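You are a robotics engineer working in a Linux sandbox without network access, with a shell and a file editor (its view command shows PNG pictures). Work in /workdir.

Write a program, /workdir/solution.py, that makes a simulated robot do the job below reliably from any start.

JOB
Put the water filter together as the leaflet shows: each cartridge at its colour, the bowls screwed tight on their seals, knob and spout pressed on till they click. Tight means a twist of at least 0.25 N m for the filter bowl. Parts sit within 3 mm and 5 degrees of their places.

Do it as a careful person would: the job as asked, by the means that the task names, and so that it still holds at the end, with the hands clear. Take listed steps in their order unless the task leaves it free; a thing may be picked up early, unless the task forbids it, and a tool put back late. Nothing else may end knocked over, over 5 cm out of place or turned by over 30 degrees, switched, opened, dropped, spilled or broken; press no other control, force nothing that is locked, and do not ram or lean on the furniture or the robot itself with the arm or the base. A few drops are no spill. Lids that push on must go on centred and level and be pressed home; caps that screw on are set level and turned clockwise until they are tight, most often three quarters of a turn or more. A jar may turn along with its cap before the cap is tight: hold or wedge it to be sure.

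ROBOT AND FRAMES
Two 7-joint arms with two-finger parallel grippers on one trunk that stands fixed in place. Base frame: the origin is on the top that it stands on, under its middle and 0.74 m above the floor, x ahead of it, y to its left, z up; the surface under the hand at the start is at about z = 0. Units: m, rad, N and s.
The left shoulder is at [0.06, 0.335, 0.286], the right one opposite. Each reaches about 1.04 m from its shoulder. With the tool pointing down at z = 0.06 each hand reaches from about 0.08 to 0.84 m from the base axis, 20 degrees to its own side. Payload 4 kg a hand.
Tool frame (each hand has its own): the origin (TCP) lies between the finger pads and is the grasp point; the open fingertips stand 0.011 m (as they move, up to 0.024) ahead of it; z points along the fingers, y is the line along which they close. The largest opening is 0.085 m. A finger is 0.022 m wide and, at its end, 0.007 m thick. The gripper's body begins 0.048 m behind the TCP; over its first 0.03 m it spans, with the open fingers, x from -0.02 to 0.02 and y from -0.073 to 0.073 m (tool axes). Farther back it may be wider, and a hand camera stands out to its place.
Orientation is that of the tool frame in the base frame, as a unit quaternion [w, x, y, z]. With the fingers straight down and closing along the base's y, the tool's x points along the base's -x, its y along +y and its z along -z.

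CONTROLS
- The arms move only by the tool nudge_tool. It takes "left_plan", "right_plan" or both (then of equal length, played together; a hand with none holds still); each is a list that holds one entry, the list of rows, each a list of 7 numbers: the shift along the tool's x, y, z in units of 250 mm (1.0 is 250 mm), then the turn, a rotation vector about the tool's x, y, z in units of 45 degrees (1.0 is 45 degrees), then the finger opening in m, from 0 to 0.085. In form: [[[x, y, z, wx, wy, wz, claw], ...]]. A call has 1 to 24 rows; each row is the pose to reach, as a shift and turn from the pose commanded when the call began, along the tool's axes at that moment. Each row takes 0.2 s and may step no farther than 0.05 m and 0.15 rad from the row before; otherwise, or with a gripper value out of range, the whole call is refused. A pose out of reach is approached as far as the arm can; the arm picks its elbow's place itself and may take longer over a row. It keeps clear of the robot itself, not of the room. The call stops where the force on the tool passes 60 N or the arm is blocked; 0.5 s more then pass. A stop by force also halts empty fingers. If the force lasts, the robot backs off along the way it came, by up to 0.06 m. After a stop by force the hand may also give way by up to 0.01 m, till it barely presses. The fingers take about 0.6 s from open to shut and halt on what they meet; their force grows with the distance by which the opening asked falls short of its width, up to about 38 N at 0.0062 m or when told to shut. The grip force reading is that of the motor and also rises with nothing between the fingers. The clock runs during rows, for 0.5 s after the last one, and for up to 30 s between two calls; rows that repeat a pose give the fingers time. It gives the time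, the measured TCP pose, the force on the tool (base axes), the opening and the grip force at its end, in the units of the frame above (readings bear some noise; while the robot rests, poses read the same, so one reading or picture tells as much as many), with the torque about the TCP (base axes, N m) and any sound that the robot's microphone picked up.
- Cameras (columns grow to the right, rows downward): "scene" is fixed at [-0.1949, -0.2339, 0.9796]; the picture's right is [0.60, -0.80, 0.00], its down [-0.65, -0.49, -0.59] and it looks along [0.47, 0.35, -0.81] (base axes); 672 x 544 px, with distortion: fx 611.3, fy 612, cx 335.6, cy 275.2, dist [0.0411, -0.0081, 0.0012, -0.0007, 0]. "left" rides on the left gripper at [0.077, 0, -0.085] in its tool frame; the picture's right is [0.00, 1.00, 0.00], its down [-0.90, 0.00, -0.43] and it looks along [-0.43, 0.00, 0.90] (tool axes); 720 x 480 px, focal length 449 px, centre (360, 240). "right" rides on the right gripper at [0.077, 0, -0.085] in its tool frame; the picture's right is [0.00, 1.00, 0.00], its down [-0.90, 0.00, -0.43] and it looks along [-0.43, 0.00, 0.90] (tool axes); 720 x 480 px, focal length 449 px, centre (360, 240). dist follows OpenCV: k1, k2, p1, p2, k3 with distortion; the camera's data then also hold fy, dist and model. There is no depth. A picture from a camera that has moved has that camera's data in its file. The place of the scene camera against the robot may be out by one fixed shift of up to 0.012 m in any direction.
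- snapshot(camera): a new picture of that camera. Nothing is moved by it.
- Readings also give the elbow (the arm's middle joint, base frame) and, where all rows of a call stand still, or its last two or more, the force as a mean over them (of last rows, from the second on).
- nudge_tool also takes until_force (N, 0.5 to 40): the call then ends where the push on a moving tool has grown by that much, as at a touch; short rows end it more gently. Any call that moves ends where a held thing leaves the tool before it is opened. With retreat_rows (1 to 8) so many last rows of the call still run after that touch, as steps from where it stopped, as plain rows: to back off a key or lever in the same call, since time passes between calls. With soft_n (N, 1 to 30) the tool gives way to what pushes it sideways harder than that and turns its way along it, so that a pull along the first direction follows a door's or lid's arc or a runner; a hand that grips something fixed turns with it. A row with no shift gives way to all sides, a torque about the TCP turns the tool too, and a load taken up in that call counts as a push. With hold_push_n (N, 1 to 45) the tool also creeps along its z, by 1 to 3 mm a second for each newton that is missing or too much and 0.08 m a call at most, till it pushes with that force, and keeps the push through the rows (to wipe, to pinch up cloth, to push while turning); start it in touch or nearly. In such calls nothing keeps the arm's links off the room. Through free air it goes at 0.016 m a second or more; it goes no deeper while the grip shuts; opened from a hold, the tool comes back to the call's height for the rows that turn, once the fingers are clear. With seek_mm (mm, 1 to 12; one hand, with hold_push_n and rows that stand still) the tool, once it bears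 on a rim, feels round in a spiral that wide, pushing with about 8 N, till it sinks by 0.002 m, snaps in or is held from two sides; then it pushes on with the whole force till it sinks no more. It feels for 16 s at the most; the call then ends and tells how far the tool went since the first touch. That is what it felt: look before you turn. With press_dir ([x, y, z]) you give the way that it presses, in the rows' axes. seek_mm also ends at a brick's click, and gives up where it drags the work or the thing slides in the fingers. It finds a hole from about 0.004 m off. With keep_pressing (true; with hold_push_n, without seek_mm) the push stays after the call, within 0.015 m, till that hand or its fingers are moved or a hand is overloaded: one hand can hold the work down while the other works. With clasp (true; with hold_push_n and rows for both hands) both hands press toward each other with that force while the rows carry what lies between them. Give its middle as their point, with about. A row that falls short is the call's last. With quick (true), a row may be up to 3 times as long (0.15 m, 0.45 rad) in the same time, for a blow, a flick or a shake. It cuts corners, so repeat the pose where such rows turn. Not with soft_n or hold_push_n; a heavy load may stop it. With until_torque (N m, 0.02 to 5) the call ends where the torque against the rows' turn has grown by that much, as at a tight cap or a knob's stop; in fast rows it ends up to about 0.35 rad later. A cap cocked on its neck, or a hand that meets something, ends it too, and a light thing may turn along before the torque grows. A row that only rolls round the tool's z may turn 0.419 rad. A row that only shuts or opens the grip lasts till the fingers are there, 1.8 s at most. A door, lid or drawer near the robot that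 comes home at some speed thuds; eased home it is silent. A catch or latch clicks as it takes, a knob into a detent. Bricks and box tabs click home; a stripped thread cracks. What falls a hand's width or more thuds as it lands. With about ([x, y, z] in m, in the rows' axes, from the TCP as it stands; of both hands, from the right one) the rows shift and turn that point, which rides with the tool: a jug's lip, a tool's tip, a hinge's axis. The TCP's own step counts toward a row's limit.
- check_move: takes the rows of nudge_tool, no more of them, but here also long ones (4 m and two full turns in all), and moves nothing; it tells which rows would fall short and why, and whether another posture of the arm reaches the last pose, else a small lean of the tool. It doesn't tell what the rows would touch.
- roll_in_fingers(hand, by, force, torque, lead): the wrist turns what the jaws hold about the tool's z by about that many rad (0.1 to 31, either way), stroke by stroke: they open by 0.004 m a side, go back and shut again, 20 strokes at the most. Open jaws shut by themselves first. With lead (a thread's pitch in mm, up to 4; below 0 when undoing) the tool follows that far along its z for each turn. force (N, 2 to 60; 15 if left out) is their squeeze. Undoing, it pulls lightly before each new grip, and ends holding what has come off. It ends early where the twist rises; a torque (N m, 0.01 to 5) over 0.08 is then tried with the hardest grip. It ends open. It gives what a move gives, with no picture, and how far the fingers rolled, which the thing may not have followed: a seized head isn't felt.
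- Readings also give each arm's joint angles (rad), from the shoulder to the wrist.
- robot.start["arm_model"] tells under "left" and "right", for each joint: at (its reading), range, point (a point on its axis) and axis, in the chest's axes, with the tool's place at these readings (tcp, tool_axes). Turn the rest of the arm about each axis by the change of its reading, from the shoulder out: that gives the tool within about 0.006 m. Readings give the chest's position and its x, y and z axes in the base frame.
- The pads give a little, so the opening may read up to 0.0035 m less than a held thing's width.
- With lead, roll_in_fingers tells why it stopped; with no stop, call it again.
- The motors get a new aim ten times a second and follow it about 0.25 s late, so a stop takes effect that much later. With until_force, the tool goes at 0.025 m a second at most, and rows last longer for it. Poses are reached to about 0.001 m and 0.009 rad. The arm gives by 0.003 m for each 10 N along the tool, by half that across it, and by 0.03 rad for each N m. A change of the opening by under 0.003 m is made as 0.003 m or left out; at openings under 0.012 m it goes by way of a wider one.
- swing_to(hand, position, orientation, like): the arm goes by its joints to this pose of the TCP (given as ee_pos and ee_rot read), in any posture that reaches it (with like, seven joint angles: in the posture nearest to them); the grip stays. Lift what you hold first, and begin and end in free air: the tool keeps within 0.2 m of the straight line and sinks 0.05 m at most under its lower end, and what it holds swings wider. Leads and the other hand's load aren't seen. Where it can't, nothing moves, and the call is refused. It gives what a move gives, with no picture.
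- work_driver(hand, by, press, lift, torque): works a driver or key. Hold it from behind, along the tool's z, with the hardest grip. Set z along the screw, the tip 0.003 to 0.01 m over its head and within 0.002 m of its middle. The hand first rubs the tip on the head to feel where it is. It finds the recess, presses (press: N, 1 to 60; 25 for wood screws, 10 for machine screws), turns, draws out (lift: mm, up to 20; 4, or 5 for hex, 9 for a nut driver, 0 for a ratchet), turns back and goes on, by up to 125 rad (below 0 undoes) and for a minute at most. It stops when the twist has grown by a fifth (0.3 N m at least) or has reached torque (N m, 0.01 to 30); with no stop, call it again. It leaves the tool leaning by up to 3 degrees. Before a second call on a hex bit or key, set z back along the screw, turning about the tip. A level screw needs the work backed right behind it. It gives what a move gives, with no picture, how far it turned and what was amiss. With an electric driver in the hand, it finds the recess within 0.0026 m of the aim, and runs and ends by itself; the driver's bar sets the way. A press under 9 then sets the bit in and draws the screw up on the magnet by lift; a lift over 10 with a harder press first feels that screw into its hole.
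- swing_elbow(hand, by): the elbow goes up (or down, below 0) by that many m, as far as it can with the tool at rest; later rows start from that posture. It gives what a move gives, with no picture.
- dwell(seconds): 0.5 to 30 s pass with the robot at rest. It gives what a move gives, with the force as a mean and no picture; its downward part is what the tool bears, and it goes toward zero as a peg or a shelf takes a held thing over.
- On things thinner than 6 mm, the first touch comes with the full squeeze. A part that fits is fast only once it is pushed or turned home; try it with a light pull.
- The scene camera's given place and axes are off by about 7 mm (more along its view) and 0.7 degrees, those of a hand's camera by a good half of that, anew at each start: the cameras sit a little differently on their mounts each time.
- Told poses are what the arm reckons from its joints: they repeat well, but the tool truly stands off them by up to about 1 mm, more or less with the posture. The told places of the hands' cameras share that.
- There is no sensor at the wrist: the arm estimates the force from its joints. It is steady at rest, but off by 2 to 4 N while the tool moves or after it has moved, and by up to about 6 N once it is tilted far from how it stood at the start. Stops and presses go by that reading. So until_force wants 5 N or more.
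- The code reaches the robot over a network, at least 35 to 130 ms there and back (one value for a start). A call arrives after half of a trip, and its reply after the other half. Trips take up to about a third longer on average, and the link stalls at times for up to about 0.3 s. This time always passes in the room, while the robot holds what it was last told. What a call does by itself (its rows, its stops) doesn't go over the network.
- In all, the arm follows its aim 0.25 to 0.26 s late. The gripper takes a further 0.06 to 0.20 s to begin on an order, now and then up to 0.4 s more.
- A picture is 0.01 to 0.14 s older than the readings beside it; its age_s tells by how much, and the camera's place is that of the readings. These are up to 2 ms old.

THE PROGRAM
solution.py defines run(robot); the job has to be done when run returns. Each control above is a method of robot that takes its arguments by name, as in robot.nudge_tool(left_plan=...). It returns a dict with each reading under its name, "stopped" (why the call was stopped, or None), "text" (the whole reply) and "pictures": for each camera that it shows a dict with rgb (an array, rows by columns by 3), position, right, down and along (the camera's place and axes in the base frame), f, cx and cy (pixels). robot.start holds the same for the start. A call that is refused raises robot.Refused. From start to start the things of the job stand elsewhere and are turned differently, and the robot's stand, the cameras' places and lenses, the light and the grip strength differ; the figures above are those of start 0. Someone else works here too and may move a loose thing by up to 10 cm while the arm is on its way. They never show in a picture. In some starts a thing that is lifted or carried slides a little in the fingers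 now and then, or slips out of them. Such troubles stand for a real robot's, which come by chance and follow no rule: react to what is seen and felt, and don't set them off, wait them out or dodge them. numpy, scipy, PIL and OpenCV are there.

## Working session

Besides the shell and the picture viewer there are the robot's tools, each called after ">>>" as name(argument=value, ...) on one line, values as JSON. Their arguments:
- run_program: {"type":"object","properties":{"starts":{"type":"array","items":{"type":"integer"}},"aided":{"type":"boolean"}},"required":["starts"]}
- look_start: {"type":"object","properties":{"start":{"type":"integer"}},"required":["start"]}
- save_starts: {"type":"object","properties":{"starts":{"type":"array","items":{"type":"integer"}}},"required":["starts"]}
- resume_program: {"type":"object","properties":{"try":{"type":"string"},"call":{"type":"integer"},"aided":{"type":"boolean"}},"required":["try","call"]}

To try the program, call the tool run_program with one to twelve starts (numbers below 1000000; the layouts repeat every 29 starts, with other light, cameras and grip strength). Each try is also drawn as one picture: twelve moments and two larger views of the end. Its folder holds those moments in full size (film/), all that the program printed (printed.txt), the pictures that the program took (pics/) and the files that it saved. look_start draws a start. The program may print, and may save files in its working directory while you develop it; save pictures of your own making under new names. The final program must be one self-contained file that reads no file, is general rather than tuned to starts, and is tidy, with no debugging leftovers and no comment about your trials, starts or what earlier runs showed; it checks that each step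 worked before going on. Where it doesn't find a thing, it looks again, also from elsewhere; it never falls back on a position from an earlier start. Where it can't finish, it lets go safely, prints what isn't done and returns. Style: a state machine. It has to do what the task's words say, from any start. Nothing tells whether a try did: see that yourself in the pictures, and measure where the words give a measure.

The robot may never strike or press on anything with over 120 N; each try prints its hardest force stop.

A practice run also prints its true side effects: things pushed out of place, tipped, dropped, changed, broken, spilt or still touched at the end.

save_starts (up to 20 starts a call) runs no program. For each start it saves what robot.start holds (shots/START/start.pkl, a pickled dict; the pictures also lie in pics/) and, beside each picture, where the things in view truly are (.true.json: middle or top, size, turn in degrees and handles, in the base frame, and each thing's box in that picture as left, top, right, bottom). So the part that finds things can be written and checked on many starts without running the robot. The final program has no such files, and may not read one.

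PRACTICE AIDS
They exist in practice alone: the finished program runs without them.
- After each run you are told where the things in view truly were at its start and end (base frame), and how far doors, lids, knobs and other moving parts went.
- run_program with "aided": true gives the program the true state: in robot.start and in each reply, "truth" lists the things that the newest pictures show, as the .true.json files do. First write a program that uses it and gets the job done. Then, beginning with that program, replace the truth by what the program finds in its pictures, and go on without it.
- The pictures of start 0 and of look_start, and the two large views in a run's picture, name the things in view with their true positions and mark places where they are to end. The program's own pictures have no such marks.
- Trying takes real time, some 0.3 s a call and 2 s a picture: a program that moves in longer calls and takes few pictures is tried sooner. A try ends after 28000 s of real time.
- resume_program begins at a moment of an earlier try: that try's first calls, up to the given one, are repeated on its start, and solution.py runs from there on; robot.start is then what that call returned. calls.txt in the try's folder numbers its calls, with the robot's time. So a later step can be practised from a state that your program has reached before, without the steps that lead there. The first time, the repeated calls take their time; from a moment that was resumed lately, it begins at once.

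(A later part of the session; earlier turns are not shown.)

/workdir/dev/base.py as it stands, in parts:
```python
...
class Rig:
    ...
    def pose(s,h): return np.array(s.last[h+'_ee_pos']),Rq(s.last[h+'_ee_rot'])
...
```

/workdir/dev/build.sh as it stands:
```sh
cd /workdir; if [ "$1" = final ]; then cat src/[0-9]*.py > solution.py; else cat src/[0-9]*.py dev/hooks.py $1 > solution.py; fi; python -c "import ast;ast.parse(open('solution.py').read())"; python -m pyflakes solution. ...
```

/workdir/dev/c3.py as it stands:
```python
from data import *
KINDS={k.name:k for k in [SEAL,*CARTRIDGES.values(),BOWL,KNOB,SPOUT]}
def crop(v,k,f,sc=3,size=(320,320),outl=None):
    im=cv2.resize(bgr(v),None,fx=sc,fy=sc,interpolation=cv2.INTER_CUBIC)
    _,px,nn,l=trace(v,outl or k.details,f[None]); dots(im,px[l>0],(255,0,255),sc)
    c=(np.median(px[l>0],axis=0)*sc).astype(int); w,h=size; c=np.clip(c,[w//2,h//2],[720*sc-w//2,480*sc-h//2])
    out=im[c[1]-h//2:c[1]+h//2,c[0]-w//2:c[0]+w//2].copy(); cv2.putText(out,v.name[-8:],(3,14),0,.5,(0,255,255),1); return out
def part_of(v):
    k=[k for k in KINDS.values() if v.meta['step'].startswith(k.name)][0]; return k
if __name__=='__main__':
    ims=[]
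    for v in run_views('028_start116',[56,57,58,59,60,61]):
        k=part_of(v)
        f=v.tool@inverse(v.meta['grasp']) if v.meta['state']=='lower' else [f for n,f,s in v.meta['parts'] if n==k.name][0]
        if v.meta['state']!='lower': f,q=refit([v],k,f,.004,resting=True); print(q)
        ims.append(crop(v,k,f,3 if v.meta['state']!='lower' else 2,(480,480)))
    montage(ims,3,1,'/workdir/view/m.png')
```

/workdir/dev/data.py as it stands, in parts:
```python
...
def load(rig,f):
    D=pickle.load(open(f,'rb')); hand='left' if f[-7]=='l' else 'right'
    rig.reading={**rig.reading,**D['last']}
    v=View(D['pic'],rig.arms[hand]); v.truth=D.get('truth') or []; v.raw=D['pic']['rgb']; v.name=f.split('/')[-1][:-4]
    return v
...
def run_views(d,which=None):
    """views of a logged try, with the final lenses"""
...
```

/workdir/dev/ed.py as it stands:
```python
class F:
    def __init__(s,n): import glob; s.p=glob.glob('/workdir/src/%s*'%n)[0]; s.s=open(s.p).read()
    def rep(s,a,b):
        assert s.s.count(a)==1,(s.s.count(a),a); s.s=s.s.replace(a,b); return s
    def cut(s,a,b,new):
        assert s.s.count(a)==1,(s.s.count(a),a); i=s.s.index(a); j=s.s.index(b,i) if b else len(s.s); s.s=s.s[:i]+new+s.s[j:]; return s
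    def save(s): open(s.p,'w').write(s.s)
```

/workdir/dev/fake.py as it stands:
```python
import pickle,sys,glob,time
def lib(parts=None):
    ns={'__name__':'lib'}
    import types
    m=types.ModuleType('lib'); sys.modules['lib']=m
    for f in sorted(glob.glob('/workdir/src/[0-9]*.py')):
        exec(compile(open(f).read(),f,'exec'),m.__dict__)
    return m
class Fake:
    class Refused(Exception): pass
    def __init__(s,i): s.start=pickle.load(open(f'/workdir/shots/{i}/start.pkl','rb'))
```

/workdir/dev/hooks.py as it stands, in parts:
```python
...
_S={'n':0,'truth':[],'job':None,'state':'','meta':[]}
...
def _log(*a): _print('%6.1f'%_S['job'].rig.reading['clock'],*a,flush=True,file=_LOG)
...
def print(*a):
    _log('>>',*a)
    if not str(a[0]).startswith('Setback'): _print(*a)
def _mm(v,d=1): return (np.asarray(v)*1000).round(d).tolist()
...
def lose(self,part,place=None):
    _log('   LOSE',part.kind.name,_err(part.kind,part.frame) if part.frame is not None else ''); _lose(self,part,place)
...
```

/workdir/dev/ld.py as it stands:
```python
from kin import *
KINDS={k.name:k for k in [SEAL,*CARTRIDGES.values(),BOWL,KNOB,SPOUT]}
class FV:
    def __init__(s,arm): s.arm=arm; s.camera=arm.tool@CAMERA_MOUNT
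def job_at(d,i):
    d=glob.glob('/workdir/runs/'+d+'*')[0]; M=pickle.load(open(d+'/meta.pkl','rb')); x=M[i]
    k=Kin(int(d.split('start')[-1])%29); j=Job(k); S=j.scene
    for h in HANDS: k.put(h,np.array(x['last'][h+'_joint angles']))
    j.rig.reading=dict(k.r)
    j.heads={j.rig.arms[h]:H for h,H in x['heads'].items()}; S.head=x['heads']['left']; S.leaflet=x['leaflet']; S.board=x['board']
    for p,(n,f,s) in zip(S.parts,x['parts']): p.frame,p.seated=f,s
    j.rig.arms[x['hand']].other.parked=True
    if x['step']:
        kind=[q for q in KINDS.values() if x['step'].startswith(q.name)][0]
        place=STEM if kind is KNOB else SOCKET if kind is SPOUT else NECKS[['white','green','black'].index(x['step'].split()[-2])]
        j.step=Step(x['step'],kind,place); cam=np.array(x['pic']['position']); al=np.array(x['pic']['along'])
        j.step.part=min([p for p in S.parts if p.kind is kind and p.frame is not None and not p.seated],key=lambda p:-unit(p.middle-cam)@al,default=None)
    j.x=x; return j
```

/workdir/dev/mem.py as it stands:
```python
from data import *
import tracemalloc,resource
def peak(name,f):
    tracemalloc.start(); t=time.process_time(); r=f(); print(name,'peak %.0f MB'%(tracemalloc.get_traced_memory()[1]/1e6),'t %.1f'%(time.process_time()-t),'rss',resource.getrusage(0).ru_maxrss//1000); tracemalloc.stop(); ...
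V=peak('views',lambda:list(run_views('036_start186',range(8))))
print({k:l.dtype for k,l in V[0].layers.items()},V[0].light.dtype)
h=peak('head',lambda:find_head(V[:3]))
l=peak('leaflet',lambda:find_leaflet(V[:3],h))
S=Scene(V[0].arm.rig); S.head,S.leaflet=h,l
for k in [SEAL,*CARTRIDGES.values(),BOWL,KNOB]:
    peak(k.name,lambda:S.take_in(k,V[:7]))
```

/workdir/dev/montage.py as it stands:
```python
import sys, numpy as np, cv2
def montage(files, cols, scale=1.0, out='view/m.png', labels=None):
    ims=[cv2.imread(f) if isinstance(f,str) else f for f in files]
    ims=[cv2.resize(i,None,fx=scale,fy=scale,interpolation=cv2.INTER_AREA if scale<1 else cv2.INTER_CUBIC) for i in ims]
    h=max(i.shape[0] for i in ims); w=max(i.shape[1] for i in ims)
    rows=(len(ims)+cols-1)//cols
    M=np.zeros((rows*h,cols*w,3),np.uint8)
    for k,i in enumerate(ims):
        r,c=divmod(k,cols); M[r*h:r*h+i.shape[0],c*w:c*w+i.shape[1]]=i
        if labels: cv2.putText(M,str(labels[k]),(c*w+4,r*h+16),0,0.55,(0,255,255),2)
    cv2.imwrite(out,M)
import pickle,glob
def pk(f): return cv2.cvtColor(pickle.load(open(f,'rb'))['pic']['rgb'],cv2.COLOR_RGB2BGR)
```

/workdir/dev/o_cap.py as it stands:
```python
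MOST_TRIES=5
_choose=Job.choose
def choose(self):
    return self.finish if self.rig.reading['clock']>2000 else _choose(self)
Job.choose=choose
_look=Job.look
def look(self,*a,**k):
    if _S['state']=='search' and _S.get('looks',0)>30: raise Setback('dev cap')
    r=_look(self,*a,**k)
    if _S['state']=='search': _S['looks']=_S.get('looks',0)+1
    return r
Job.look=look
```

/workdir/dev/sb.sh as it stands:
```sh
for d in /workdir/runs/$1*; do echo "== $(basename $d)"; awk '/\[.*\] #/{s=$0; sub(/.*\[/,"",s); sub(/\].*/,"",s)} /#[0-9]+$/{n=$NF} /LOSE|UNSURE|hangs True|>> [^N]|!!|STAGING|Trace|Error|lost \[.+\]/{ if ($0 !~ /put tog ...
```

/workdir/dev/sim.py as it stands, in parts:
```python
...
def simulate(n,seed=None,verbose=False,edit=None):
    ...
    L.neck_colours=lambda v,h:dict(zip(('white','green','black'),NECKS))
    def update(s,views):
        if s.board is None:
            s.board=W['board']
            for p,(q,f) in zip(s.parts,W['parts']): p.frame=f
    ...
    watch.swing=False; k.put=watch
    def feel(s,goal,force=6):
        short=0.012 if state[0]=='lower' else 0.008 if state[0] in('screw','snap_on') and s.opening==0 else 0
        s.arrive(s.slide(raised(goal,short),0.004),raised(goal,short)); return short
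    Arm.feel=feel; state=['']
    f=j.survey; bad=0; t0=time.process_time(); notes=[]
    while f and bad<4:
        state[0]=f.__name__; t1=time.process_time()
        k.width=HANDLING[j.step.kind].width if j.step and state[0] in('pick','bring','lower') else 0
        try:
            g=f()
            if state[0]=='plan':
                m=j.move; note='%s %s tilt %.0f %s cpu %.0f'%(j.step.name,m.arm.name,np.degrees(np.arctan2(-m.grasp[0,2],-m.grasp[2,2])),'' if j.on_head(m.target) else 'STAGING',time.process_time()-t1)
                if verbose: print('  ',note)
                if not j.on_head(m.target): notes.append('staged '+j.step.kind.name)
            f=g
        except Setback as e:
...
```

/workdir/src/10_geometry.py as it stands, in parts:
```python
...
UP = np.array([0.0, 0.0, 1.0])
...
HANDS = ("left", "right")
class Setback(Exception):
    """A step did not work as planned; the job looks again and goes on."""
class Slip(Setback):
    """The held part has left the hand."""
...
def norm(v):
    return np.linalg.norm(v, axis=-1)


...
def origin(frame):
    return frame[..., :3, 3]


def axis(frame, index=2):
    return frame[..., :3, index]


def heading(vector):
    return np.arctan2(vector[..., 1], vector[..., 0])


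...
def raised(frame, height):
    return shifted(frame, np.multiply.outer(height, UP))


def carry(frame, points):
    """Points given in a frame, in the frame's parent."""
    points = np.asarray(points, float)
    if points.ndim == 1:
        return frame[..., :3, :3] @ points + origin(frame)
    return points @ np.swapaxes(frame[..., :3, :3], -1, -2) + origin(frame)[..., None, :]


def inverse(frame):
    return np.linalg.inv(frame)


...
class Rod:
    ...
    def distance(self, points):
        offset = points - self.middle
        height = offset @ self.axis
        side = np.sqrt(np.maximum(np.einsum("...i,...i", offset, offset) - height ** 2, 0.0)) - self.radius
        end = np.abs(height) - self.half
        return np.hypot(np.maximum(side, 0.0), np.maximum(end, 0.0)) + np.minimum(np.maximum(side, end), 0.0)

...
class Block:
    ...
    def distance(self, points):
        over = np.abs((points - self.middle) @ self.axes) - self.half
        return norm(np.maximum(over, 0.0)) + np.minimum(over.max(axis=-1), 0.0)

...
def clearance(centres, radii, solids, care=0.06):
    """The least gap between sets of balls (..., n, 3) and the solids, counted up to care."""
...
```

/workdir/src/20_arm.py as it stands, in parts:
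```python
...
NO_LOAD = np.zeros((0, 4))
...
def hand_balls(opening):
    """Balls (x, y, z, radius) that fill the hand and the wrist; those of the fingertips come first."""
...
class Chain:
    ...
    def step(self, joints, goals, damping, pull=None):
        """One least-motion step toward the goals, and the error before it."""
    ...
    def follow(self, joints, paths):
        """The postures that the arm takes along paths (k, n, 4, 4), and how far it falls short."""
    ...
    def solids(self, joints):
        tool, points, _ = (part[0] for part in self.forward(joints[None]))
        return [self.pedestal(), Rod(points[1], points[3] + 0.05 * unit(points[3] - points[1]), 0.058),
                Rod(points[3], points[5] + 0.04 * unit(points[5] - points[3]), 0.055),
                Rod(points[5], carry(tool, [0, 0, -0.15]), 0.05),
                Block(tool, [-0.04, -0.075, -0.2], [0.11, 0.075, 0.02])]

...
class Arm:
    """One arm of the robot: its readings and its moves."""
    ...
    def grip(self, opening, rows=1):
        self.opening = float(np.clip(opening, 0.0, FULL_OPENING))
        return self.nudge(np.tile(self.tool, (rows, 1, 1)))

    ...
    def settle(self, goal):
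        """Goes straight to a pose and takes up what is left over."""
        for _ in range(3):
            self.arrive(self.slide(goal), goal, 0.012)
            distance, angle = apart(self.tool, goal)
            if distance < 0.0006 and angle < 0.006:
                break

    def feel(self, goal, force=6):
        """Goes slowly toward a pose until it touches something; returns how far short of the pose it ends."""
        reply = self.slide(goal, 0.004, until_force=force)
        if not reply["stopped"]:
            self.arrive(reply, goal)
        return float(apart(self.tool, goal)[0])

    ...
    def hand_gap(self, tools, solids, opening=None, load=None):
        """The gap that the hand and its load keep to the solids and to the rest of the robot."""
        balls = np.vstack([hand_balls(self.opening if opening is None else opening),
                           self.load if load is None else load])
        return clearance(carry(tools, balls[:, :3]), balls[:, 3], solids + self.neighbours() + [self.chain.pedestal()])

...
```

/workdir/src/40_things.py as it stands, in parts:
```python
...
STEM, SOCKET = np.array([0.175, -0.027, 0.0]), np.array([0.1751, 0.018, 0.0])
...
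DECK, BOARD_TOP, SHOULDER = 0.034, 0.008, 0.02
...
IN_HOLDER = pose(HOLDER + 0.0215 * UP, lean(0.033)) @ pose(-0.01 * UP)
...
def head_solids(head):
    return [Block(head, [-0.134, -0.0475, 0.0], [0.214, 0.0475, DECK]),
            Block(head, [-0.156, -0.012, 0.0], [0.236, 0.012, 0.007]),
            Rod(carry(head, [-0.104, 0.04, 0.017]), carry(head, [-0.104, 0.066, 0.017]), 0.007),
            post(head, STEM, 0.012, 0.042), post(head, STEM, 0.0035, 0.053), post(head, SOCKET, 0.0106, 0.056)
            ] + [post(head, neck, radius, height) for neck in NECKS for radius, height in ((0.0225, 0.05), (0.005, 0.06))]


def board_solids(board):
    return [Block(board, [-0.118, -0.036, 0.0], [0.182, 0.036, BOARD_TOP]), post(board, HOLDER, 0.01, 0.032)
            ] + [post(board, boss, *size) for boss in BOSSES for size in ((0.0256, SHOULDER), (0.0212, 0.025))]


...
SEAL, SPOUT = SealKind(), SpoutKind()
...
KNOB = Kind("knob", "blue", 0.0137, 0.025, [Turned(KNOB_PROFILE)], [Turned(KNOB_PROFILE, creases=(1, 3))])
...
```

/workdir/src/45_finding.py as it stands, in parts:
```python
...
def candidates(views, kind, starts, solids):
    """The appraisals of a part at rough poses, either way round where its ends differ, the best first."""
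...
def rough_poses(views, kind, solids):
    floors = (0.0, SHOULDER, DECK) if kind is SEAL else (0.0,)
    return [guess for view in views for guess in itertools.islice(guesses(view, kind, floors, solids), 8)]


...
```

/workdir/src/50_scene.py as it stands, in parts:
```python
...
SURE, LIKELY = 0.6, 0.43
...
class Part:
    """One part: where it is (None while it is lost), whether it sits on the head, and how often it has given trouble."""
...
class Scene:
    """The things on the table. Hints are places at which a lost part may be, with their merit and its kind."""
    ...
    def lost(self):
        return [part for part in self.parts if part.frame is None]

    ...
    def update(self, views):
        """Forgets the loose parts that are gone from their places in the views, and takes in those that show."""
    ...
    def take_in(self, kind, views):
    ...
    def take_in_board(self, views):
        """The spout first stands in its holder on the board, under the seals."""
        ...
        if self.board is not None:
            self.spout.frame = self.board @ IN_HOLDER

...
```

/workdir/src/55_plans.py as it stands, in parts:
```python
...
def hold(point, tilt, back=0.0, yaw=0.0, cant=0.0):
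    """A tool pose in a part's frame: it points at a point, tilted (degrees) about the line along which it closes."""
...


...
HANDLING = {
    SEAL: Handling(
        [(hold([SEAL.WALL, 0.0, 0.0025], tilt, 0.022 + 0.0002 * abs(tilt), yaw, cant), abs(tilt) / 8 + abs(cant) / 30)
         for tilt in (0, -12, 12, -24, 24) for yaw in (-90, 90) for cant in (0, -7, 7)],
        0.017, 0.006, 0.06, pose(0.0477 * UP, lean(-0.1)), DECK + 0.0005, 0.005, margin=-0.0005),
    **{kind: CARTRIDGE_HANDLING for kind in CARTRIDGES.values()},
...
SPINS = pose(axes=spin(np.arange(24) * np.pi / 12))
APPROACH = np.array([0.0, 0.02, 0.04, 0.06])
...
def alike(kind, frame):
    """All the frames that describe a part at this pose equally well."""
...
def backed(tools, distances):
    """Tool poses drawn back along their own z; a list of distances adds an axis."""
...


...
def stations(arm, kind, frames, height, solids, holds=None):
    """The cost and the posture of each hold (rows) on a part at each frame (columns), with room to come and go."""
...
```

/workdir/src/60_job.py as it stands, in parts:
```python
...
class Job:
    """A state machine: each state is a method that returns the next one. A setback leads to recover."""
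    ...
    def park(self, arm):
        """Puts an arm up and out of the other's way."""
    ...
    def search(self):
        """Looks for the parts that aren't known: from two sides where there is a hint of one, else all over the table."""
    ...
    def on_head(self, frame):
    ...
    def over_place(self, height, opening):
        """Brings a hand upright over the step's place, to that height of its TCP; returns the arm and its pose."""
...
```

```bash
cd /workdir/dev; cat > x1.py <<'EOF'
import glob,cv2,numpy as np,sys
rows=[]
for f in sorted(glob.glob('/workdir/shots/*/pics/000_[lr]*.png')+glob.glob('/workdir/runs/03[1-9]*/pics/000_[lr]*.png')):
    im=cv2.imread(f)[...,::-1].astype(np.float32); b=cv2.GaussianBlur(im,(0,0),1)+6
    r,g,bl=np.moveaxis(np.log(b),2,0); w=(r-bl>.38)&(np.abs(r+bl-2*g)<.2)
    if w.sum()<3000: rows.append((f,0,0,0,0,0,0)); continue
    med=np.median(im[w],axis=0); noise=np.std((im-b+6)[w][:,1].clip(-25,25))
    rows.append((f,med.mean(),np.median((r-bl)[w]),np.median((r+bl-2*g)[w]),noise,(im.min(axis=2)>250).mean(),w.mean()))
n=lambda f:f.split('/')[3].replace('_start','/')+f[-7]
print(len(rows))
for i,name in enumerate(['bright','warm','purple','noise','sat','wood share'],1):
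    s=sorted(rows,key=lambda r:r[i]); print(name,'med %.2f'%s[len(s)//2][i],'low',[(n(r[0]),round(float(r[i]),2)) for r in s[:6]],'high',[(n(r[0]),round(float(r[i]),2)) for r in s[-8:]])
EOF
python x1.py
```

```text
174
bright med 79.33 low [('27e', 47.0), ('032/166e', 53.67), ('300g', 56.67), ('13e', 57.33), ('19e', 59.0), ('22e', 59.33)] high [('032/162g', 113.33), ('319g', 114.67), ('2g', 118.0), ('036/190g', 119.33), ('037/202g', 120.0), ('309g', 123.0), ('1g', 131.33), ('310e', 132.0)]
warm med 0.64 low [('036/195g', 0.46), ('17e', 0.49), ('035/17e', 0.49), ('307e', 0.49), ('036/190g', 0.5), ('036/190e', 0.5)] high [('032/164e', 0.76), ('036/187g', 0.77), ('314e', 0.77), ('032/166e', 0.77), ('032/167g', 0.79), ('302g', 0.79), ('300e', 0.79), ('037/199e', 0.82)]
purple med -0.03 low [('032/160e', -0.11), ('300g', -0.1), ('300e', -0.09), ('309g', -0.09), ('032/163e', -0.09), ('032/162g', -0.09)] high [('313g', 0.02), ('032/161e', 0.02), ('312g', 0.02), ('032/161g', 0.02), ('036/188e', 0.02), ('032/165g', 0.03), ('036/197e', 0.03), ('032/165e', 0.04)]
noise med 2.10 low [('14g', 0.83), ('036/195g', 0.86), ('28g', 1.05), ('18e', 1.05), ('307e', 1.08), ('036/193g', 1.1)] high [('032/162e', 4.14), ('032/164e', 4.22), ('16e', 4.53), ('033/16e', 4.82), ('037/199e', 4.91), ('314e', 4.97), ('309e', 5.97), ('19e', 6.08)]
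sat med 0.00 low [('032/157g', 0.0), ('032/158e', 0.0), ('032/159e', 0.0), ('032/160e', 0.0), ('032/161e', 0.0), ('032/163e', 0.0)] high [('037/199e', 0.01), ('1g', 0.02), ('035/17e', 0.03), ('17e', 0.03), ('037/202g', 0.05), ('309g', 0.05), ('2g', 0.07), ('319g', 0.07)]
wood share med 0.49 low [('309e', 0.01), ('19e', 0.03), ('313e', 0.17), ('032/168e', 0.18), ('307e', 0.23), ('035/17e', 0.25)] high [('310e', 0.63), ('2g', 0.64), ('1g', 0.65), ('319g', 0.66), ('036/187g', 0.66), ('037/205g', 0.66), ('20e', 0.67), ('302g', 0.84)]
```

```bash
cd /workdir/dev; cat > x2.py <<'EOF'
import glob,cv2,numpy as np,sys,os
def wood(f):
    im=cv2.imread(f)[::3,::3,::-1].astype(np.float32); b=im+6
    r,g,bl=np.moveaxis(np.log(b),2,0); w=(r-bl>.38)&(np.abs(r+bl-2*g)<.2)
    return (np.median(im[w],axis=0).mean() if w.sum()>300 else 0),(im.min(axis=2)>250).mean(),im.mean()
for d in sorted(glob.glob('/workdir/runs/03[267]*')):
    s=d.split('/')[-1]
    for h in ('left','right'):
        F=sorted(glob.glob(d+'/pics/*_%s.png'%h),key=lambda f:int(os.path.basename(f).split('_')[0])); W=np.array([wood(f) for f in F[:14]])
        s+='  %s first %3.0f (mean %3.0f) then %3.0f..%3.0f sat %.2f'%(h[0],W[0,0],W[0,2],W[1:,0].min(),W[1:,0].max(),W[1:,1].max()) if len(W)>1 else ''
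    print(s)
EOF
python x2.py
```

```text
032_start157  l first  81 (mean 112) then 112..127 sat 0.06  r first  86 (mean 112) then  93..119 sat 0.00
032_start158  l first  84 (mean 106) then  68..134 sat 0.03  r first  99 (mean 119) then  73..121 sat 0.01
032_start159  l first  60 (mean  93) then  70..104 sat 0.01  r first  80 (mean 101) then  68..101 sat 0.01
032_start160  l first  72 (mean  92) then  94..110 sat 0.00  r first  89 (mean 103) then  73..109 sat 0.00
032_start161  l first  90 (mean 109) then  84.. 91 sat 0.00  r first 107 (mean 115) then  93..120 sat 0.00
032_start162  l first  75 (mean 127) then  64.. 98 sat 0.01  r first 114 (mean 136) then  74..124 sat 0.01
032_start163  l first  79 (mean  97) then  80..121 sat 0.00  r first  70 (mean  98) then  71..108 sat 0.00
032_start164  l first  68 (mean 113) then  88.. 90 sat 0.00  r first  90 (mean 106) then  78.. 93 sat 0.00
032_start165  l first  91 (mean 129) then  84..103 sat 0.00  r first  92 (mean 123) then  76..108 sat 0.00
032_start166  l first  54 (mean  86) then  54..118 sat 0.00  r first  61 (mean  86) then  52.. 91 sat 0.00
032_start167  l first  64 (mean 103) then  65..111 sat 0.01  r first  64 (mean  83) then  58.. 92 sat 0.00
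032_start168  l first  70 (mean 120) then  58.. 87 sat 0.00  r first 100 (mean 122) then  81..117 sat 0.03
036_start186  l first  61 (mean  91) then  57..116 sat 0.07  r first  79 (mean 116) then  87..110 sat 0.01
036_start187  l first  71 (mean 105) then  71..110 sat 0.00  r first  94 (mean 111) then  80..114 sat 0.00
036_start188  l first  62 (mean 102) then  59.. 96 sat 0.00  r first  69 (mean  88) then  59.. 95 sat 0.00
036_start189  l first  95 (mean 124) then  93..153 sat 0.04  r first 111 (mean 125) then 101..129 sat 0.01
036_start190  l first  92 (mean 115) then  76..103 sat 0.00  r first 119 (mean 135) then  87..121 sat 0.01
036_start191  l first  66 (mean 117) then  75..111 sat 0.00  r first  74 (mean  93) then  63..107 sat 0.00
036_start192  l first  71 (mean  95) then  70..114 sat 0.05  r first  76 (mean 106) then  71..116 sat 0.00
036_start193  l first  73 (mean 118) then  73..101 sat 0.00  r first 102 (mean 127) then  60..109 sat 0.01
036_start194  l first 109 (mean 122) then  69..125 sat 0.00  r first  91 (mean 119) then  78..114 sat 0.00
036_start195  l first  61 (mean  89) then  61..101 sat 0.00  r first  79 (mean 106) then  79..108 sat 0.17
036_start196  l first  77 (mean 123) then  82..119 sat 0.00  r first  90 (mean 112) then  97..129 sat 0.01
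036_start197  l first  76 (mean 117) then  71..120 sat 0.03  r first  90 (mean 113) then  96..124 sat 0.17
037_start198  l first  62 (mean 108) then  83..109 sat 0.01  r first 103 (mean 116) then  76..116 sat 0.00
037_start199  l first 109 (mean 160) then 133..171 sat 0.42  r first 101 (mean 115) then  95..118 sat 0.00
037_start200  l first  65 (mean 105) then  68..112 sat 0.02  r first  78 (mean 100) then  67..107 sat 0.00
037_start201  l first  76 (mean  99) then  63..106 sat 0.00  r first  79 (mean  98) then  76..122 sat 0.00
037_start202  l first  85 (mean 129) then  87..128 sat 0.04  r first 120 (mean 141) then  96..139 sat 0.06
037_start203  l first  86 (mean 128) then  71..135 sat 0.14  r first  84 (mean 102) then  84..116 sat 0.00
037_start204  l first  73 (mean 118) then  76..107 sat 0.00  r first 101 (mean 117) then  80..108 sat 0.00
037_start205  l first  68 (mean 109) then  83..121 sat 0.00  r first 109 (mean 121) then  74..120 sat 0.01
037_start206  l first  75 (mean  97) then  60..111 sat 0.05  r first  89 (mean 116) then  84..144 sat 0.10
037_start207  l first  69 (mean 113) then  72..113 sat 0.00  r first  94 (mean 115) then  78..138 sat 0.00
037_start208  l first  66 (mean  96) then  61.. 95 sat 0.00  r first  60 (mean  80) then  56.. 93 sat 0.00
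```

```bash
cd /workdir; grep -H -B3 "slipped\|no longer" runs/*/log.txt | grep -v swing | cut -c6-150; ls runs | wc -l; grep -l "left the tool" runs/*/printed.txt | head -20
```

```text
028_start116/log.txt- 466.1 pick  #46
028_start116/log.txt- 468.7    refit 1 share 0.82 moved 1.4 err [-0.4, 0.0, 1.7] tilt 18/18
028_start116/log.txt- 474.2    feel short 0.7 z 53.3
028_start116/log.txt: 476.3 >> Setback in pick: the part slipped out of the left hand.

031_start149/log.txt- 187.0    feel short 2.9 z 51.6
031_start149/log.txt- 190.5    width 0.0071 64.6
031_start149/log.txt- 190.5 bring  #21
031_start149/log.txt: 191.9 >> Setback in bring: the part slipped out of the left hand.

037_start199/log.txt- 396.9    offset [1.3, -1.3, 0.0] err [1.2, -1.6, -2.0] tilt 19/20
037_start199/log.txt- 403.7    feel short 2.1 z 51.4
037_start199/log.txt: 406.9 >> Setback in pick: the part slipped out of the right hand.

037_start202/log.txt- 518.4    feel short 0.6 z 88.1
037_start202/log.txt- 521.0    width 0.036 31.0
037_start202/log.txt- 521.0 bring  #52
037_start202/log.txt: 523.6 >> Setback in bring: the part slipped out of the left hand.

037_start203/log.txt- 573.3    offset [-0.3, 0.9, -0.0] err [0.9, 1.1, 0.5] tilt 90/90 yawerr 0
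037_start203/log.txt- 577.3    feel short 0.7 z 28.0
037_start203/log.txt: 580.0 >> Setback in pick: the part slipped out of the left hand.

037_start203/log.txt- 632.4    offset [-0.7, 0.5, -0.0] err [0.4, 1.2, -0.5] tilt 90/91 yawerr -0
037_start203/log.txt- 637.9    feel short 0.5 z 28.5
037_start203/log.txt: 640.5 >> Setback in pick: the part slipped out of the left hand.
97
runs/005_start0/printed.txt
runs/007_start0/printed.txt
runs/008_start29/printed.txt
runs/009_start29/printed.txt
runs/010_start58/printed.txt
```

```bash
cd /workdir; grep -H "   hand \[" runs/03[1-9]*/log.txt | python3 -c "
import sys,re
for l in sys.stdin:
    m=re.search(r'expected err \[([^\]]*)\]',l)
    if m:
        e=[float(x) for x in m.group(1).split(',')]
        if max(map(abs,e))>3.5: print(l[5:170].rstrip())
"
```

```text
037_start198/log.txt:1034.5    hand ['l'] expected err [-5.8, -0.1, -1.2] tilt 0/1 yawerr 0 fitted err [-0.5, 0.1, -1.7] tilt 2/1 yawerr -0
037_start199/log.txt: 731.5    hand ['l'] expected err [-0.3, -1.6, 5.1] tilt 0/0 fitted err [-1.1, -1.8, 0.2] tilt 0/0
037_start203/log.txt: 218.1    hand ['r'] expected err [-0.2, 5.2, 0.8] tilt 6/7 fitted err [-0.3, -0.4, -1.4] tilt 6/7
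037_start203/log.txt:1239.4    hand ['r'] expected err [9.8, 0.8, 19.2] tilt 0/5 yawerr 0 fitted err [4.7, 0.3, 5.0] tilt 3/5 yawerr 0
037_start204/log.txt: 427.5    hand ['l'] expected err [-0.2, 0.1, 16.9] tilt 0/0 fitted err [-0.3, 0.8, 0.8] tilt 0/0
```

```bash
cd /workdir; tail -32 runs/037_start203/log.txt | grep -v swing | cut -c1-170; grep -B8 -A8 "427.5" runs/037_start204/log.txt | cut -c1-170; cat dev/c10.py
```

```text
1181.7    feel short 12.4 z 71.0
1183.8 check  #82
1198.3    sits share 0.80 moved 0.4 0.4 home err [0.8, 0.6, -1.7] tilt 0/0
1198.3 snap_on [knob] #83
1204.4    feel short 9.8 z 92.6
1206.0   push 12 z 92.4 [-0.9, 3.0, 12.3]  
1207.5   push 18 z 92.3 [-1.9, 3.9, 17.0]  
1209.0   push 24 z 91.3 [-4.4, 6.6, 24.6] snap 
1210.0 examine [spout] #83
1215.8    measure 2 0.78 
1215.8    err [-0.0, 0.8, 0.0] tilt 2/2 yawerr 0
1215.8 plan  #85
1215.8    left hold [8.0, 0.0, 128.0] tilt -0 on head cpu 0.2
1215.8 pick  #85
1218.9    offset [-0.2, 2.3, -0.0] err [-0.2, 3.2, 0.0] tilt 2/2 yawerr 0
1224.4    feel short 1.1 z 138.4
1230.1    hangs False [0.38, 0.92] [([0.249, 0.208, 0.016], 0)]
1231.1    width 0.008 33.6
1231.1 bring  #87
1234.2 lower  #87
1239.4    hand ['r'] expected err [9.8, 0.8, 19.2] tilt 0/5 yawerr 0 fitted err [4.7, 0.3, 5.0] tilt 3/5 yawerr 0
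1244.1    feel short 14.9 z 179.7
1245.7   push 12 z 179.5 [1.7, 2.0, 10.9]  
1247.2   push 18 z 179.8 [0.8, 2.6, 16.6]  
1248.8   push 24 z 176.3 [5.4, 2.0, 18.4] snap 
1251.7 check  #89
1259.0    sits share 0.70 moved 0.9 0.8 home err [0.3, 0.6, -0.2] tilt 0/0 yawerr 0
1259.0 finish  #90
1263.7 >> The water filter is put together.
 412.2    err [-0.0, 0.4, 0.0] tilt 0/0
 412.2 plan  #42
 412.2    left hold [0.0, 0.0, 90.0] tilt -0 on head cpu 0.6
 412.2 pick  #42
 418.1    offset [0.3, 0.3, 0.0] err [0.3, 0.7, 0.0] tilt 0/0
 422.8    feel short 0.9 z 89.6
 425.8    width 0.034 58.9
 425.8 bring  #43
 427.5 lower  #43
 427.5    hand ['l'] expected err [-0.2, 0.1, 16.9] tilt 0/0 fitted err [-0.3, 0.8, 0.8] tilt 0/0
 432.9    feel short 12.6 z 141.2
 435.0 check  #44
 436.2    sits share 0.80 moved 1.3 0.5 home err [-1.0, 0.5, -0.3] tilt 0/0
 436.2 examine [green cartridge at the green neck] #45
 442.8    measure 2 0.88 
 442.8    err [-0.2, 0.5, 0.0] tilt 0/0
 442.8 plan  #47
 442.8    left hold [0.0, 0.0, 90.0] tilt -0 on head cpu 0.6
# layers, zoomed round a truth thing: c10.py name dir:i,j
from c3 import *
ims=[]
for a in sys.argv[2:]:
    d,ii=a.split(':')
    for v in run_views(d,[int(i) for i in ii.split(',')]):
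        tt=[t for t in v.truth if sys.argv[1] in t['name']]
        if not tt: continue
        t=min(tt,key=lambda t:t['tilt']); c=np.clip(v.project(np.array([t['centre']]))[0].astype(int),90,[630,390]); s=np.s_[c[1]-90:c[1]+90,c[0]-90:c[0]+90]
        im=np.vstack([bgr(v)[s],layers(v)[s]]); im=cv2.resize(im,None,fx=1.4,fy=1.4); cv2.putText(im,v.name[-7:],(3,14),0,.5,(0,255,255),1); ims.append(im)
montage(ims,6,1,'/workdir/view/m.png')
```

```bash
cd /workdir/dev; cat > q8.py <<'EOF'
from ld import *
j=job_at('037_start198',69); p=j.step.part; S=j.scene
print(carry(inverse(S.head),origin(p.frame)))
H=HANDLING[KNOB]; src=alike(KNOB,p.frame); sol=S.solids(p)
for arm in j.arms:
    tools=src@H.holds[:,None]
    print(arm.name,(arm.hand_gap(backed(tools,APPROACH),sol,H.opening,NO_LOAD).min(axis=2).max(axis=1)*1000).round(1))
    c,_=stations(arm,KNOB,src,.05,sol); print(np.isfinite(c).sum(axis=1))
EOF
python q8.py
```

```text
[ 1.71288587e-01 -6.31268332e-02  1.68645688e-04]
left [   0.9    0.7    0.7   -8.5   -8.5   -5.5   -5.5  -35.5 -100.5 -286.1
 -286.1 -295. ]
[0 0 0 0 0 0 0 0 0 0 0 0]
right [   0.9    0.7    0.7   -5.9   -5.9   -5.5   -5.5  -35.5 -100.5 -286.1
 -286.1 -295. ]
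[0 0 0 0 0 0 0 0 0 0 0 0]
```

```bash
cd /workdir/dev; cat >> q8.py <<'EOF'
arm=j.arms[0]; B=hand_balls(H.opening)
for i,f in enumerate(src):
    P=carry(backed(f@H.holds[0],APPROACH),B[:,:3]); g=np.array([s.distance(P)-B[:,3] for s in sol]); k=np.unravel_index(g.argmin(),g.shape)
    if g.min()>-.004: print(i,'%.1f'%(g.min()*1e3),k,carry(inverse(S.head),sol[k[0]].middle).round(3),B[k[2]].round(3), np.degrees(heading(axis(inverse(S.head)@f,0))))
EOF
python q8.py
```

```text
[ 1.71288587e-01 -6.31268332e-02  1.68645688e-04]
left [   0.9    0.7    0.7   -8.5   -8.5   -5.5   -5.5  -35.5 -100.5 -286.1
 -286.1 -295. ]
[0 0 0 0 0 0 0 0 0 0 0 0]
right [   0.9    0.7    0.7   -5.9   -5.9   -5.5   -5.5  -35.5 -100.5 -286.1
 -286.1 -295. ]
[0 0 0 0 0 0 0 0 0 0 0 0]
0 -0.9 (np.int64(2), np.int64(0), np.int64(8)) [0.04  0.    0.017] [-0.005 -0.028 -0.004  0.007] 99.38802501908157
11 0.9 (np.int64(2), np.int64(0), np.int64(10)) [0.04  0.    0.017] [ 0.005 -0.028 -0.004  0.007] -95.61197498091846
12 -0.9 (np.int64(2), np.int64(0), np.int64(11)) [0.04  0.    0.017] [ 0.005  0.028 -0.004  0.007] -80.61197498091845
23 -0.8 (np.int64(73), np.int64(0), np.int64(22)) [ 0.132 -0.141  0.126] [ 0.085  0.    -0.1    0.028] 84.38802501908151
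```

```bash
cd /workdir/dev; cat > /tmp/e1.py <<'EOF'
from ed import F
F('50').cut('''    def update(self, views):''','''    def follow(self''','''    def update(self, views, bar=SURE):
        """Forgets the loose parts that are gone from their places in the views, and takes in those that show."""
        for part in self.parts:
            if part.frame is not None and not part.seated:
                self.follow(part, views)
        kinds = dict.fromkeys(part.kind for part in self.lost() if part.kind is not SPOUT or self.board is not None)
        found = [(merit, kind, frame) for kind in kinds for merit, frame in self.finds(kind, views) if merit > LIKELY]
        for merit, kind, frame in sorted(found, key=lambda item: -item[0]):
            waiting = [part for part in self.lost() if part.kind is kind]
            if waiting and not self.taken(kind, frame):
                if merit > bar:
                    waiting[0].frame = frame
                else:
                    self.hints.append((merit, kind, carry(frame, kind.middle)))
        if self.board is None:
            self.take_in_board(views)

''').cut('''    def take_in(self, kind, views):''','''    def take_in_board''','''    def finds(self, kind, views):
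        """The merits and the frames of all that looks like such a part on the table."""
        clutter, cells = self.clutter(Part(kind), on_head=kind.layer != "grey"), self.cells()
        starts = rough_poses(views, kind, clutter)
        if kind is SPOUT:
            starts += [self.board @ IN_HOLDER, *(self.head @ pose(SOCKET + HANDLING[SPOUT].home * UP) @ SPINS[::2])]
        return [(merit, frame) for merit, frame in candidates(views, kind, starts, clutter)
                if norm((cells - carry(frame, kind.middle))[:, :2]).min() < 0.05]

    def taken(self, kind, frame):
        """Whether a known part of the same colour already fills that place."""
        return any(norm(part.middle - carry(frame, kind.middle)) < max(kind.radius, part.kind.radius) + 0.012
                   or clearance(carry(frame, kind.core), 0.0, part.kind.solids(part.frame)) < -0.005
                   for part in self.parts if part.frame is not None and part.kind.layer == kind.layer)

    def doubt(self):
        """A lost part may have been taken for another of its colour, so those count as lost too."""
        layers = {part.kind.layer for part in self.lost()}
        for part in self.parts:
            if part.frame is not None and not part.seated and part.kind.layer in layers and part.kind not in (SEAL, SPOUT):
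                self.lose(part)

''').save()
F('45').rep('''    floors = (0.0, SHOULDER, DECK) if kind is SEAL else (0.0,)
''','''    floors = {SEAL: (0.0, SHOULDER, DECK), KNOB: (0.0, BOARD_TOP, DECK)}.get(kind, (0.0,))
''').rep('''((0.0, 0.0015, 0.0), (0.0, 0.007, 0.05), (0.008, 0.007, 0.1), (0.016, 0.007, 0.1)):''','''[(0.0, 0.0015, 0.0), (0.0, 0.007, 0.05)] + [(0.008 * n, 0.007, 0.1) for n in (1, 2, 3)]:''').save()
F('55').rep('''(0.0125, 180, 0.0145, 2.0)),
''','''(0.0125, 180, 0.0145, 2.0))
        + [(hold([aside, 0.0, 0.0125], 0, 0.0145), 1.5) for aside in (-0.005, 0.005)],
''').rep('''GOOSENECK = ''','''HOVER = 0.025
GOOSENECK = ''').save()
F('60').rep('handling.entry + 0.018 - handling','handling.entry + HOVER - handling')\
.rep('arm.settle(raised(goal, move.drop - 0.008))','arm.settle(raised(goal, move.drop + 0.01 - HOVER))')\
.rep('''                    self.scene.lose(self.step.part, origin(self.move.arm.tool) * [1, 1, 0])
''','''                    self.dropped()
''').rep('''    # ------------------------------------------------------------ getting about
''','''    def dropped(self):
        """A part that has slipped out over its place may have fallen into it; any other is lost."""
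        part, move = self.step.part, self.move
        held = move.arm.tool @ inverse(move.grasp)
        self.scene.lose(part, carry(held, part.kind.middle) * [1, 1, 0])
        if self.on_head(held) and self.on_head(move.target) and part.kind is not SPOUT:
            part.frame, part.seated = move.target, True

    # ------------------------------------------------------------ getting about
''').rep('''        return sorted(self.arms, key=lambda arm: 0.06 * arm.parked + max(
''','''        return sorted(self.arms, key=lambda arm: 0.06 * arm.parked + 0.3 * self.rig.whim * self.rig.chance.random() + max(
''').rep('''        for tilt in (0.15, 0.5, 0.3):
            unseen, self.unseen''','''        for number, tilt in enumerate((0.15, 0.5, 0.3)):
            if number == 1:
                scene.doubt()
            self.rig.whim = float(number)
            unseen, self.unseen''').rep('''                    scene.update(views)
        return self.finish if scene.lost() else self.choose''','''                    scene.update(views, SURE - 0.05 * number)
        self.rig.whim = 0.0
        return self.finish if scene.lost() else self.choose''')\
.rep('''        tight = False
        for _ in range(4):''','''        arm.grip(handling.width - 0.009)
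        if abs(arm.width - handling.width) > 0.0035:
            self.scene.lose(step.part)
            raise Setback("the bowl is not on its neck")
        tight = False
        for _ in range(4):''').save()
EOF
PYTHONPATH=. python /tmp/e1.py; python q8.py 2>&1 | head -6; grep -n "roll" ../runs/037_start200/log.txt | head; grep -n "take_in(" *.py
```

```text
[ 1.71288587e-01 -6.31268332e-02  1.68645688e-04]
left [   0.9    0.7    0.7   -8.5   -8.5   -5.5   -5.5  -35.5 -100.5 -286.1
 -286.1 -295.     4.1    4.2]
[0 0 0 0 0 0 0 0 0 0 0 0 1 2]
right [   0.9    0.7    0.7   -5.9   -5.9   -5.5   -5.5  -35.5 -100.5 -286.1
 -286.1 -295.     4.1    4.2]
185: 620.8   roll 12.008 None z 134.5 
186: 671.1   roll 6.842 the twist at the wrist rose to the torque asked for z 133.3 
204: 772.6   roll 12.008 None z 133.6 
205: 813.0   roll 6.301 the twist at the wrist rose to the torque asked for z 130.7 
224: 919.8   roll 12.008 None z 133.0 
225: 960.3   roll 6.842 the twist at the wrist rose to the torque asked for z 129.4 
mem.py:11:    peak(k.name,lambda:S.take_in(k,V[:7]))
```

```bash
cd /workdir/dev; cat > /tmp/e1.py <<'EOF'
from ed import F
F('60').cut('''        arm, tool = self.over_place(handling.seat[2, 3] + 0.089''','''        tight = False''','''        arm, tool = self.over_place(handling.seat[2, 3] + 0.089, handling.opening + 0.006)
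        there = arm.feel(tool) < 0.004 and self.grips(arm)
        arm.grip(handling.opening + 0.006)
        if not there:
            self.scene.lose(step.part)
            raise Setback("the bowl is not on its neck")
''').rep('''        arm.grip(max(handling.width - 0.009, 0.0))
        if abs(arm.width - handling.width) > 0.0035:
            raise Setback(f"the fingers closed''','''        if not self.grips(arm):
            raise Setback(f"the fingers closed''').rep('''        if abs(arm.width - HANDLING[kind].width) > 0.0035:
            arm.load''','''        if not self.holds(arm):
            arm.load''').rep('''    def pick(self):
''','''    def holds(self, arm):
        return abs(arm.width - HANDLING[self.step.kind].width) < 0.0035

    def grips(self, arm):
        """Shuts the fingers; returns whether they have met the part."""
        arm.grip(HANDLING[self.step.kind].width - 0.009)
        return self.holds(arm)

    def pick(self):
''').rep('''        arm.grip(handling.width - 0.009)
        level =''','''        self.grips(arm)
        level =''').save()
EOF
PYTHONPATH=. python /tmp/e1.py; sed -i 's/S.take_in(k,V\[:7\])/S.finds(k,V[:7])/' mem.py
cat > q9.py <<'EOF'
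# first stock-taking replayed on logged runs
from data import *
for d in sorted(sum([glob.glob('/workdir/runs/'+a+'*') for a in sys.argv[1:]],[])):
    M=pickle.load(open(d+'/meta.pkl','rb')); n=[i for i,m in enumerate(M) if m['state'] not in('survey','take_stock')][0]; x=M[n]
    V=list(run_views(d.split('/')[-1],range(n))); rig=V[0].arm.rig
    for h in HANDS: rig.arms[h].lens=[m for m in M[:n+1] if m['hand']==h][-1]['lens'] if x['hand']==h else rig.arms[h].lens
    S=Scene(rig); S.head=x['heads'][M[n-1]['hand']]; S.leaflet=x['leaflet']; t=time.process_time(); S.update(V)
    T={(t['name'],tuple(t['centre'])) for v in V for t in v.truth}; bad=[]
    for p in S.parts:
        if p.frame is not None:
            c=carry(p.frame,[.0285,0,.0755] if p.kind is SPOUT else p.kind.middle); e=min([norm(c-np.array(q)) for nm,q in T if p.kind.name in nm],default=9)
            if e>.009: bad.append((p.kind.name,round(e,3)))
    print(d[-8:],'%.0f s'%(time.process_time()-t),'lost',[p.kind.name for p in S.lost()],'was',[a for a,f,s in x['parts'] if f is None],'WRONG' if bad else '',bad,[(round(m,2),k.name) for m,k,c in S.hints][:5],flush=True)
EOF
(python q9.py 036 > /tmp/a.txt &  python q9.py 037 > /tmp/b.txt; wait); cat /tmp/a.txt /tmp/b.txt
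```

```text
Still running in the background as job /tmp/bash_jobs.1000/477849d98840 (pid 6950).
```

```bash
cat /tmp/bash_jobs.1000/477849d98840/stdout /tmp/bash_jobs.1000/477849d98840/stderr
```

```text
start186 87 s lost [] was []  [] []
start187 73 s lost [] was []  [] []
start188 62 s lost [] was ['bowl']  [] []
start189 53 s lost [] was ['bowl', 'bowl']  [] []
start190 75 s lost ['bowl', 'bowl', 'bowl'] was ['bowl', 'bowl', 'bowl']  [] [(np.float64(0.51), 'bowl'), (np.float64(0.5), 'bowl')]
start191 58 s lost [] was ['black cartridge']  [] []
start192 74 s lost [] was []  [] []
start193 72 s lost [] was ['black cartridge', 'bowl']  [] []
start194 92 s lost [] was []  [] []
start195 74 s lost ['green cartridge', 'bowl'] was []  [] [(np.float64(0.6), 'green cartridge'), (np.float64(0.53), 'green cartridge'), (np.float64(0.52), 'green cartridge'), (np.float64(0.5), 'green cartridge')]
start196 55 s lost [] was []  [] []
start197 60 s lost [] was []  [] []
start198 87 s lost [] was []  [] []
start199 37 s lost [] was ['bowl']  [] []
start200 55 s lost [] was []  [] []
start201 82 s lost ['bowl'] was ['bowl', 'bowl']  [] [(np.float64(0.55), 'bowl'), (np.float64(0.55), 'bowl'), (np.float64(0.54), 'bowl'), (np.float64(0.53), 'bowl'), (np.float64(0.53), 'bowl')]
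start202 72 s lost [] was []  [] []
start203 60 s lost [] was ['bowl']  [] []
start204 71 s lost [] was [] WRONG [('knob', np.float64(0.038))] []
start205 76 s lost [] was []  [] []
start206 100 s lost ['bowl'] was ['bowl']  [] [(np.float64(0.58), 'bowl'), (np.float64(0.57), 'bowl'), (np.float64(0.54), 'bowl'), (np.float64(0.54), 'bowl'), (np.float64(0.45), 'bowl')]
start207 54 s lost [] was []  [] []
start208 77 s lost ['bowl'] was []  [] [(np.float64(0.6), 'bowl'), (np.float64(0.59), 'bowl'), (np.float64(0.58), 'bowl'), (np.float64(0.55), 'bowl'), (np.float64(0.55), 'bowl')]
```

```bash
cd /workdir/dev; cat > /tmp/e1.py <<'EOF'
from ed import F
F('45').rep('''def rough_poses(views, kind, solids):
    floors = {SEAL: (0.0, SHOULDER, DECK), KNOB: (0.0, BOARD_TOP, DECK)}.get(kind, (0.0,))
''','''def rough_poses(views, kind, solids, floor=0.0):
    floors = (floor, SHOULDER, DECK) if kind is SEAL else (floor,)
''').save()
F('50').rep('''        if kind is SPOUT:
            starts += [self.board''','''        if kind is KNOB and self.board is not None:
            for floor, top in ((DECK, head_solids(self.head)[0]), (BOARD_TOP, board_solids(self.board)[0])):
                starts += [start for start in rough_poses(views, kind, clutter, floor)
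                           if top.distance(carry(start, kind.middle) * [1, 1, 0]) < 0.002]
        if kind is SPOUT:
            starts += [self.board''').save()
EOF
PYTHONPATH=. python /tmp/e1.py
cat > o_drop.py <<'EOF'
# forced slips: (kind name, when); when: 'lift', a share of the carry, or 'over'
import os as _os
_DROPS=[('spout','lift'),('spout',0.5),('spout','over'),('knob',0.5),('knob','over'),('bowl',0.5),('bowl','over'),('white','over'),('black',0.7),('seal',0.6),('seal','over'),('green',0.4)]
_S['drop']=None
_run2=run
def run(robot):
    p=robot.start['pictures']['scene']['rgb']
    _S['drop']=list(_DROPSEL(robot))
    _run2(robot)
def _slip(job):
    arm=job.move.arm; _S['drop'].pop(0); arm.load=NO_LOAD; arm.grip(HANDLING[job.step.kind].opening+0.01); _log('   FORCED SLIP at',_mm(origin(arm.tool),0)); raise Slip('forced')
def _due(job): return _S['drop'] and _S['drop'][0][0] in job.step.kind.name
_bring=Job.bring
def bring(self):
    if _due(self):
        w=_S['drop'][0][1]; arm=self.move.arm
        if w=='lift': _slip(self)
        if w!='over':
            def play(path,*a,**k):
                del arm.play; Arm.play(arm,path[:max(int(len(path)*w),1)],*a,**k); _slip(self)
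            def swing(posture):
                del arm.swing; Arm.swing(arm,arm.joints+w*(posture-arm.joints)); _slip(self)
            self.park(arm.other); arm.play=play; arm.swing=swing
            try: return _bring(self)
            finally: arm.__dict__.pop('play',None); arm.__dict__.pop('swing',None)
    return _bring(self)
Job.bring=bring
_lower=Job.lower
def lower(self):
    if _due(self): _slip(self)
    return _lower(self)
Job.lower=lower
EOF
cat o_ks.py o_s.py o_mix.py; head -1 ../runs/037_start200/log.txt; python - <<'EOF'
import pickle
d=pickle.load(open('/workdir/runs/037_start200/start.pkl','rb')); print(d.keys())
EOF
```

```text
ONLY=lambda q:q.kind in (KNOB,SPOUT)
MOST_TRIES=3
ONLY=lambda q:q.kind in (SPOUT,)
MOST_TRIES=3
import os as _os,re as _re
_n=int((_re.findall(r'start(\d+)',_os.getcwd()) or [0])[0])
ONLY=[lambda q:q.kind is not SEAL,lambda q:q.kind in(KNOB,SPOUT),lambda q:q.kind is SPOUT,lambda q:q.kind is BOWL][_n%4]
MOST_TRIES=3
_search=Job.search
def search(self):
    _S['searches']=_S.get('searches',0)+1
    return self.finish if _S['searches']>4 else _search(self)
Job.search=search
Scene.cells=(lambda f:lambda self:f(self))(Scene.cells)
/workdir/runs/037_start200
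dict_keys(['stopped', 'text', 'clock', 'left_ee_pos', 'left_ee_rot', 'left_contact_force', 'left_torque', 'left_grip_width', 'left_finger_force', 'left_joint angles', 'left_elbow', 'right_ee_pos', 'right_ee_rot', 'right_contact_force', 'right_torque', 'right_grip_width', 'right_finger_force', 'right_joint angles', 'right_elbow', 'chest position', 'chest axes', 'truth', 'arm_model'])
```

```bash
cd /workdir/dev; cat > o_d1.py <<'EOF'
import os as _os,re as _re
_n=int((_re.findall(r'start(\d+)',_os.getcwd()) or [0])[0])
_w=['lift',0.5,'over',0.8,0.3,'over'][(_n//2)%6]
if _n%2:
    ONLY=lambda q:q.kind in(KNOB,SPOUT)
    _DROPSEL=lambda r:[('knob',_w),('spout',_w)]
else:
    _c=['white','green','black'][(_n//2+_n//6)%3]
    ONLY=lambda q:_c in q.name
    _DROPSEL=lambda r:[('seal',_w),('cartridge',_w),('bowl',_w)]
    if _n%4==0:
        _cmd3=Arm.command
        def _c3(self,control,**k):
            if control=='roll_in_fingers' and not _S.get('faked'):
                _S['faked']=1; return {**_cmd3(self,control,**{**k,'by':7}),'stopped':'twist faked'}
            return _cmd3(self,control,**k)
        Arm.command=_c3
EOF
cd ..; sh dev/build.sh "dev/o_cap.py dev/o_d1.py dev/o_drop.py"; python -c "
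import importlib.util,os
os.chdir('/tmp'); s=importlib.util.spec_from_file_location('s','/workdir/solution.py'); m=importlib.util.module_from_spec(s); s.loader.exec_module(m); print('ok')"; sed -i 's/LOSE|UNSURE/LOSE|FORCED|UNSURE/' dev/sb.sh; cd dev; python sim.py 24 16
```

```text
okTraceback (most recent call last):
  File "/workdir/dev/sim.py", line 82, in <module>
    if a!='-v': simulate(*[int(x) for x in a.split(':')],verbose='-v' in sys.argv)
                ~~~~~~~~^^^^^^^^^^^^^^^^^^^^^^^^^^^^^^^^^^^^^^^^^^^^^^^^^^^^^^^^^^
  File "/workdir/dev/sim.py", line 68, in simulate
    g=f()
  File "/workdir/src/60_job.py", line 204, in search
    scene.update(views, SURE - 0.05 * number)
    ~~~~~~~~~~~~^^^^^^^^^^^^^^^^^^^^^^^^^^^^^
TypeError: simulate.<locals>.update() takes 2 positional arguments but 3 were given
```

```bash
cd /workdir/dev; sed -i "s/def update(s,views):/def update(s,views,bar=0):/; s/state\[0\] in('pick','bring','lower') else 0/state[0] in('pick','bring','lower','screw') else 0/" sim.py; (python sim.py 24 20 & python sim.py 16 0; wait)
```

```text
16 None t 521 cpu 23 swings 24 wall 0.037 hand 0.034 ['staged bowl'] []
24 None t 665 cpu 25 swings 71 wall 0.013 hand 0.020 [] []
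20 None t 513 cpu 20 swings 31 wall 0.046 hand 0.035 [] []
0 None t 717 cpu 25 swings 90 wall 0.060 hand 0.060 [] []
```

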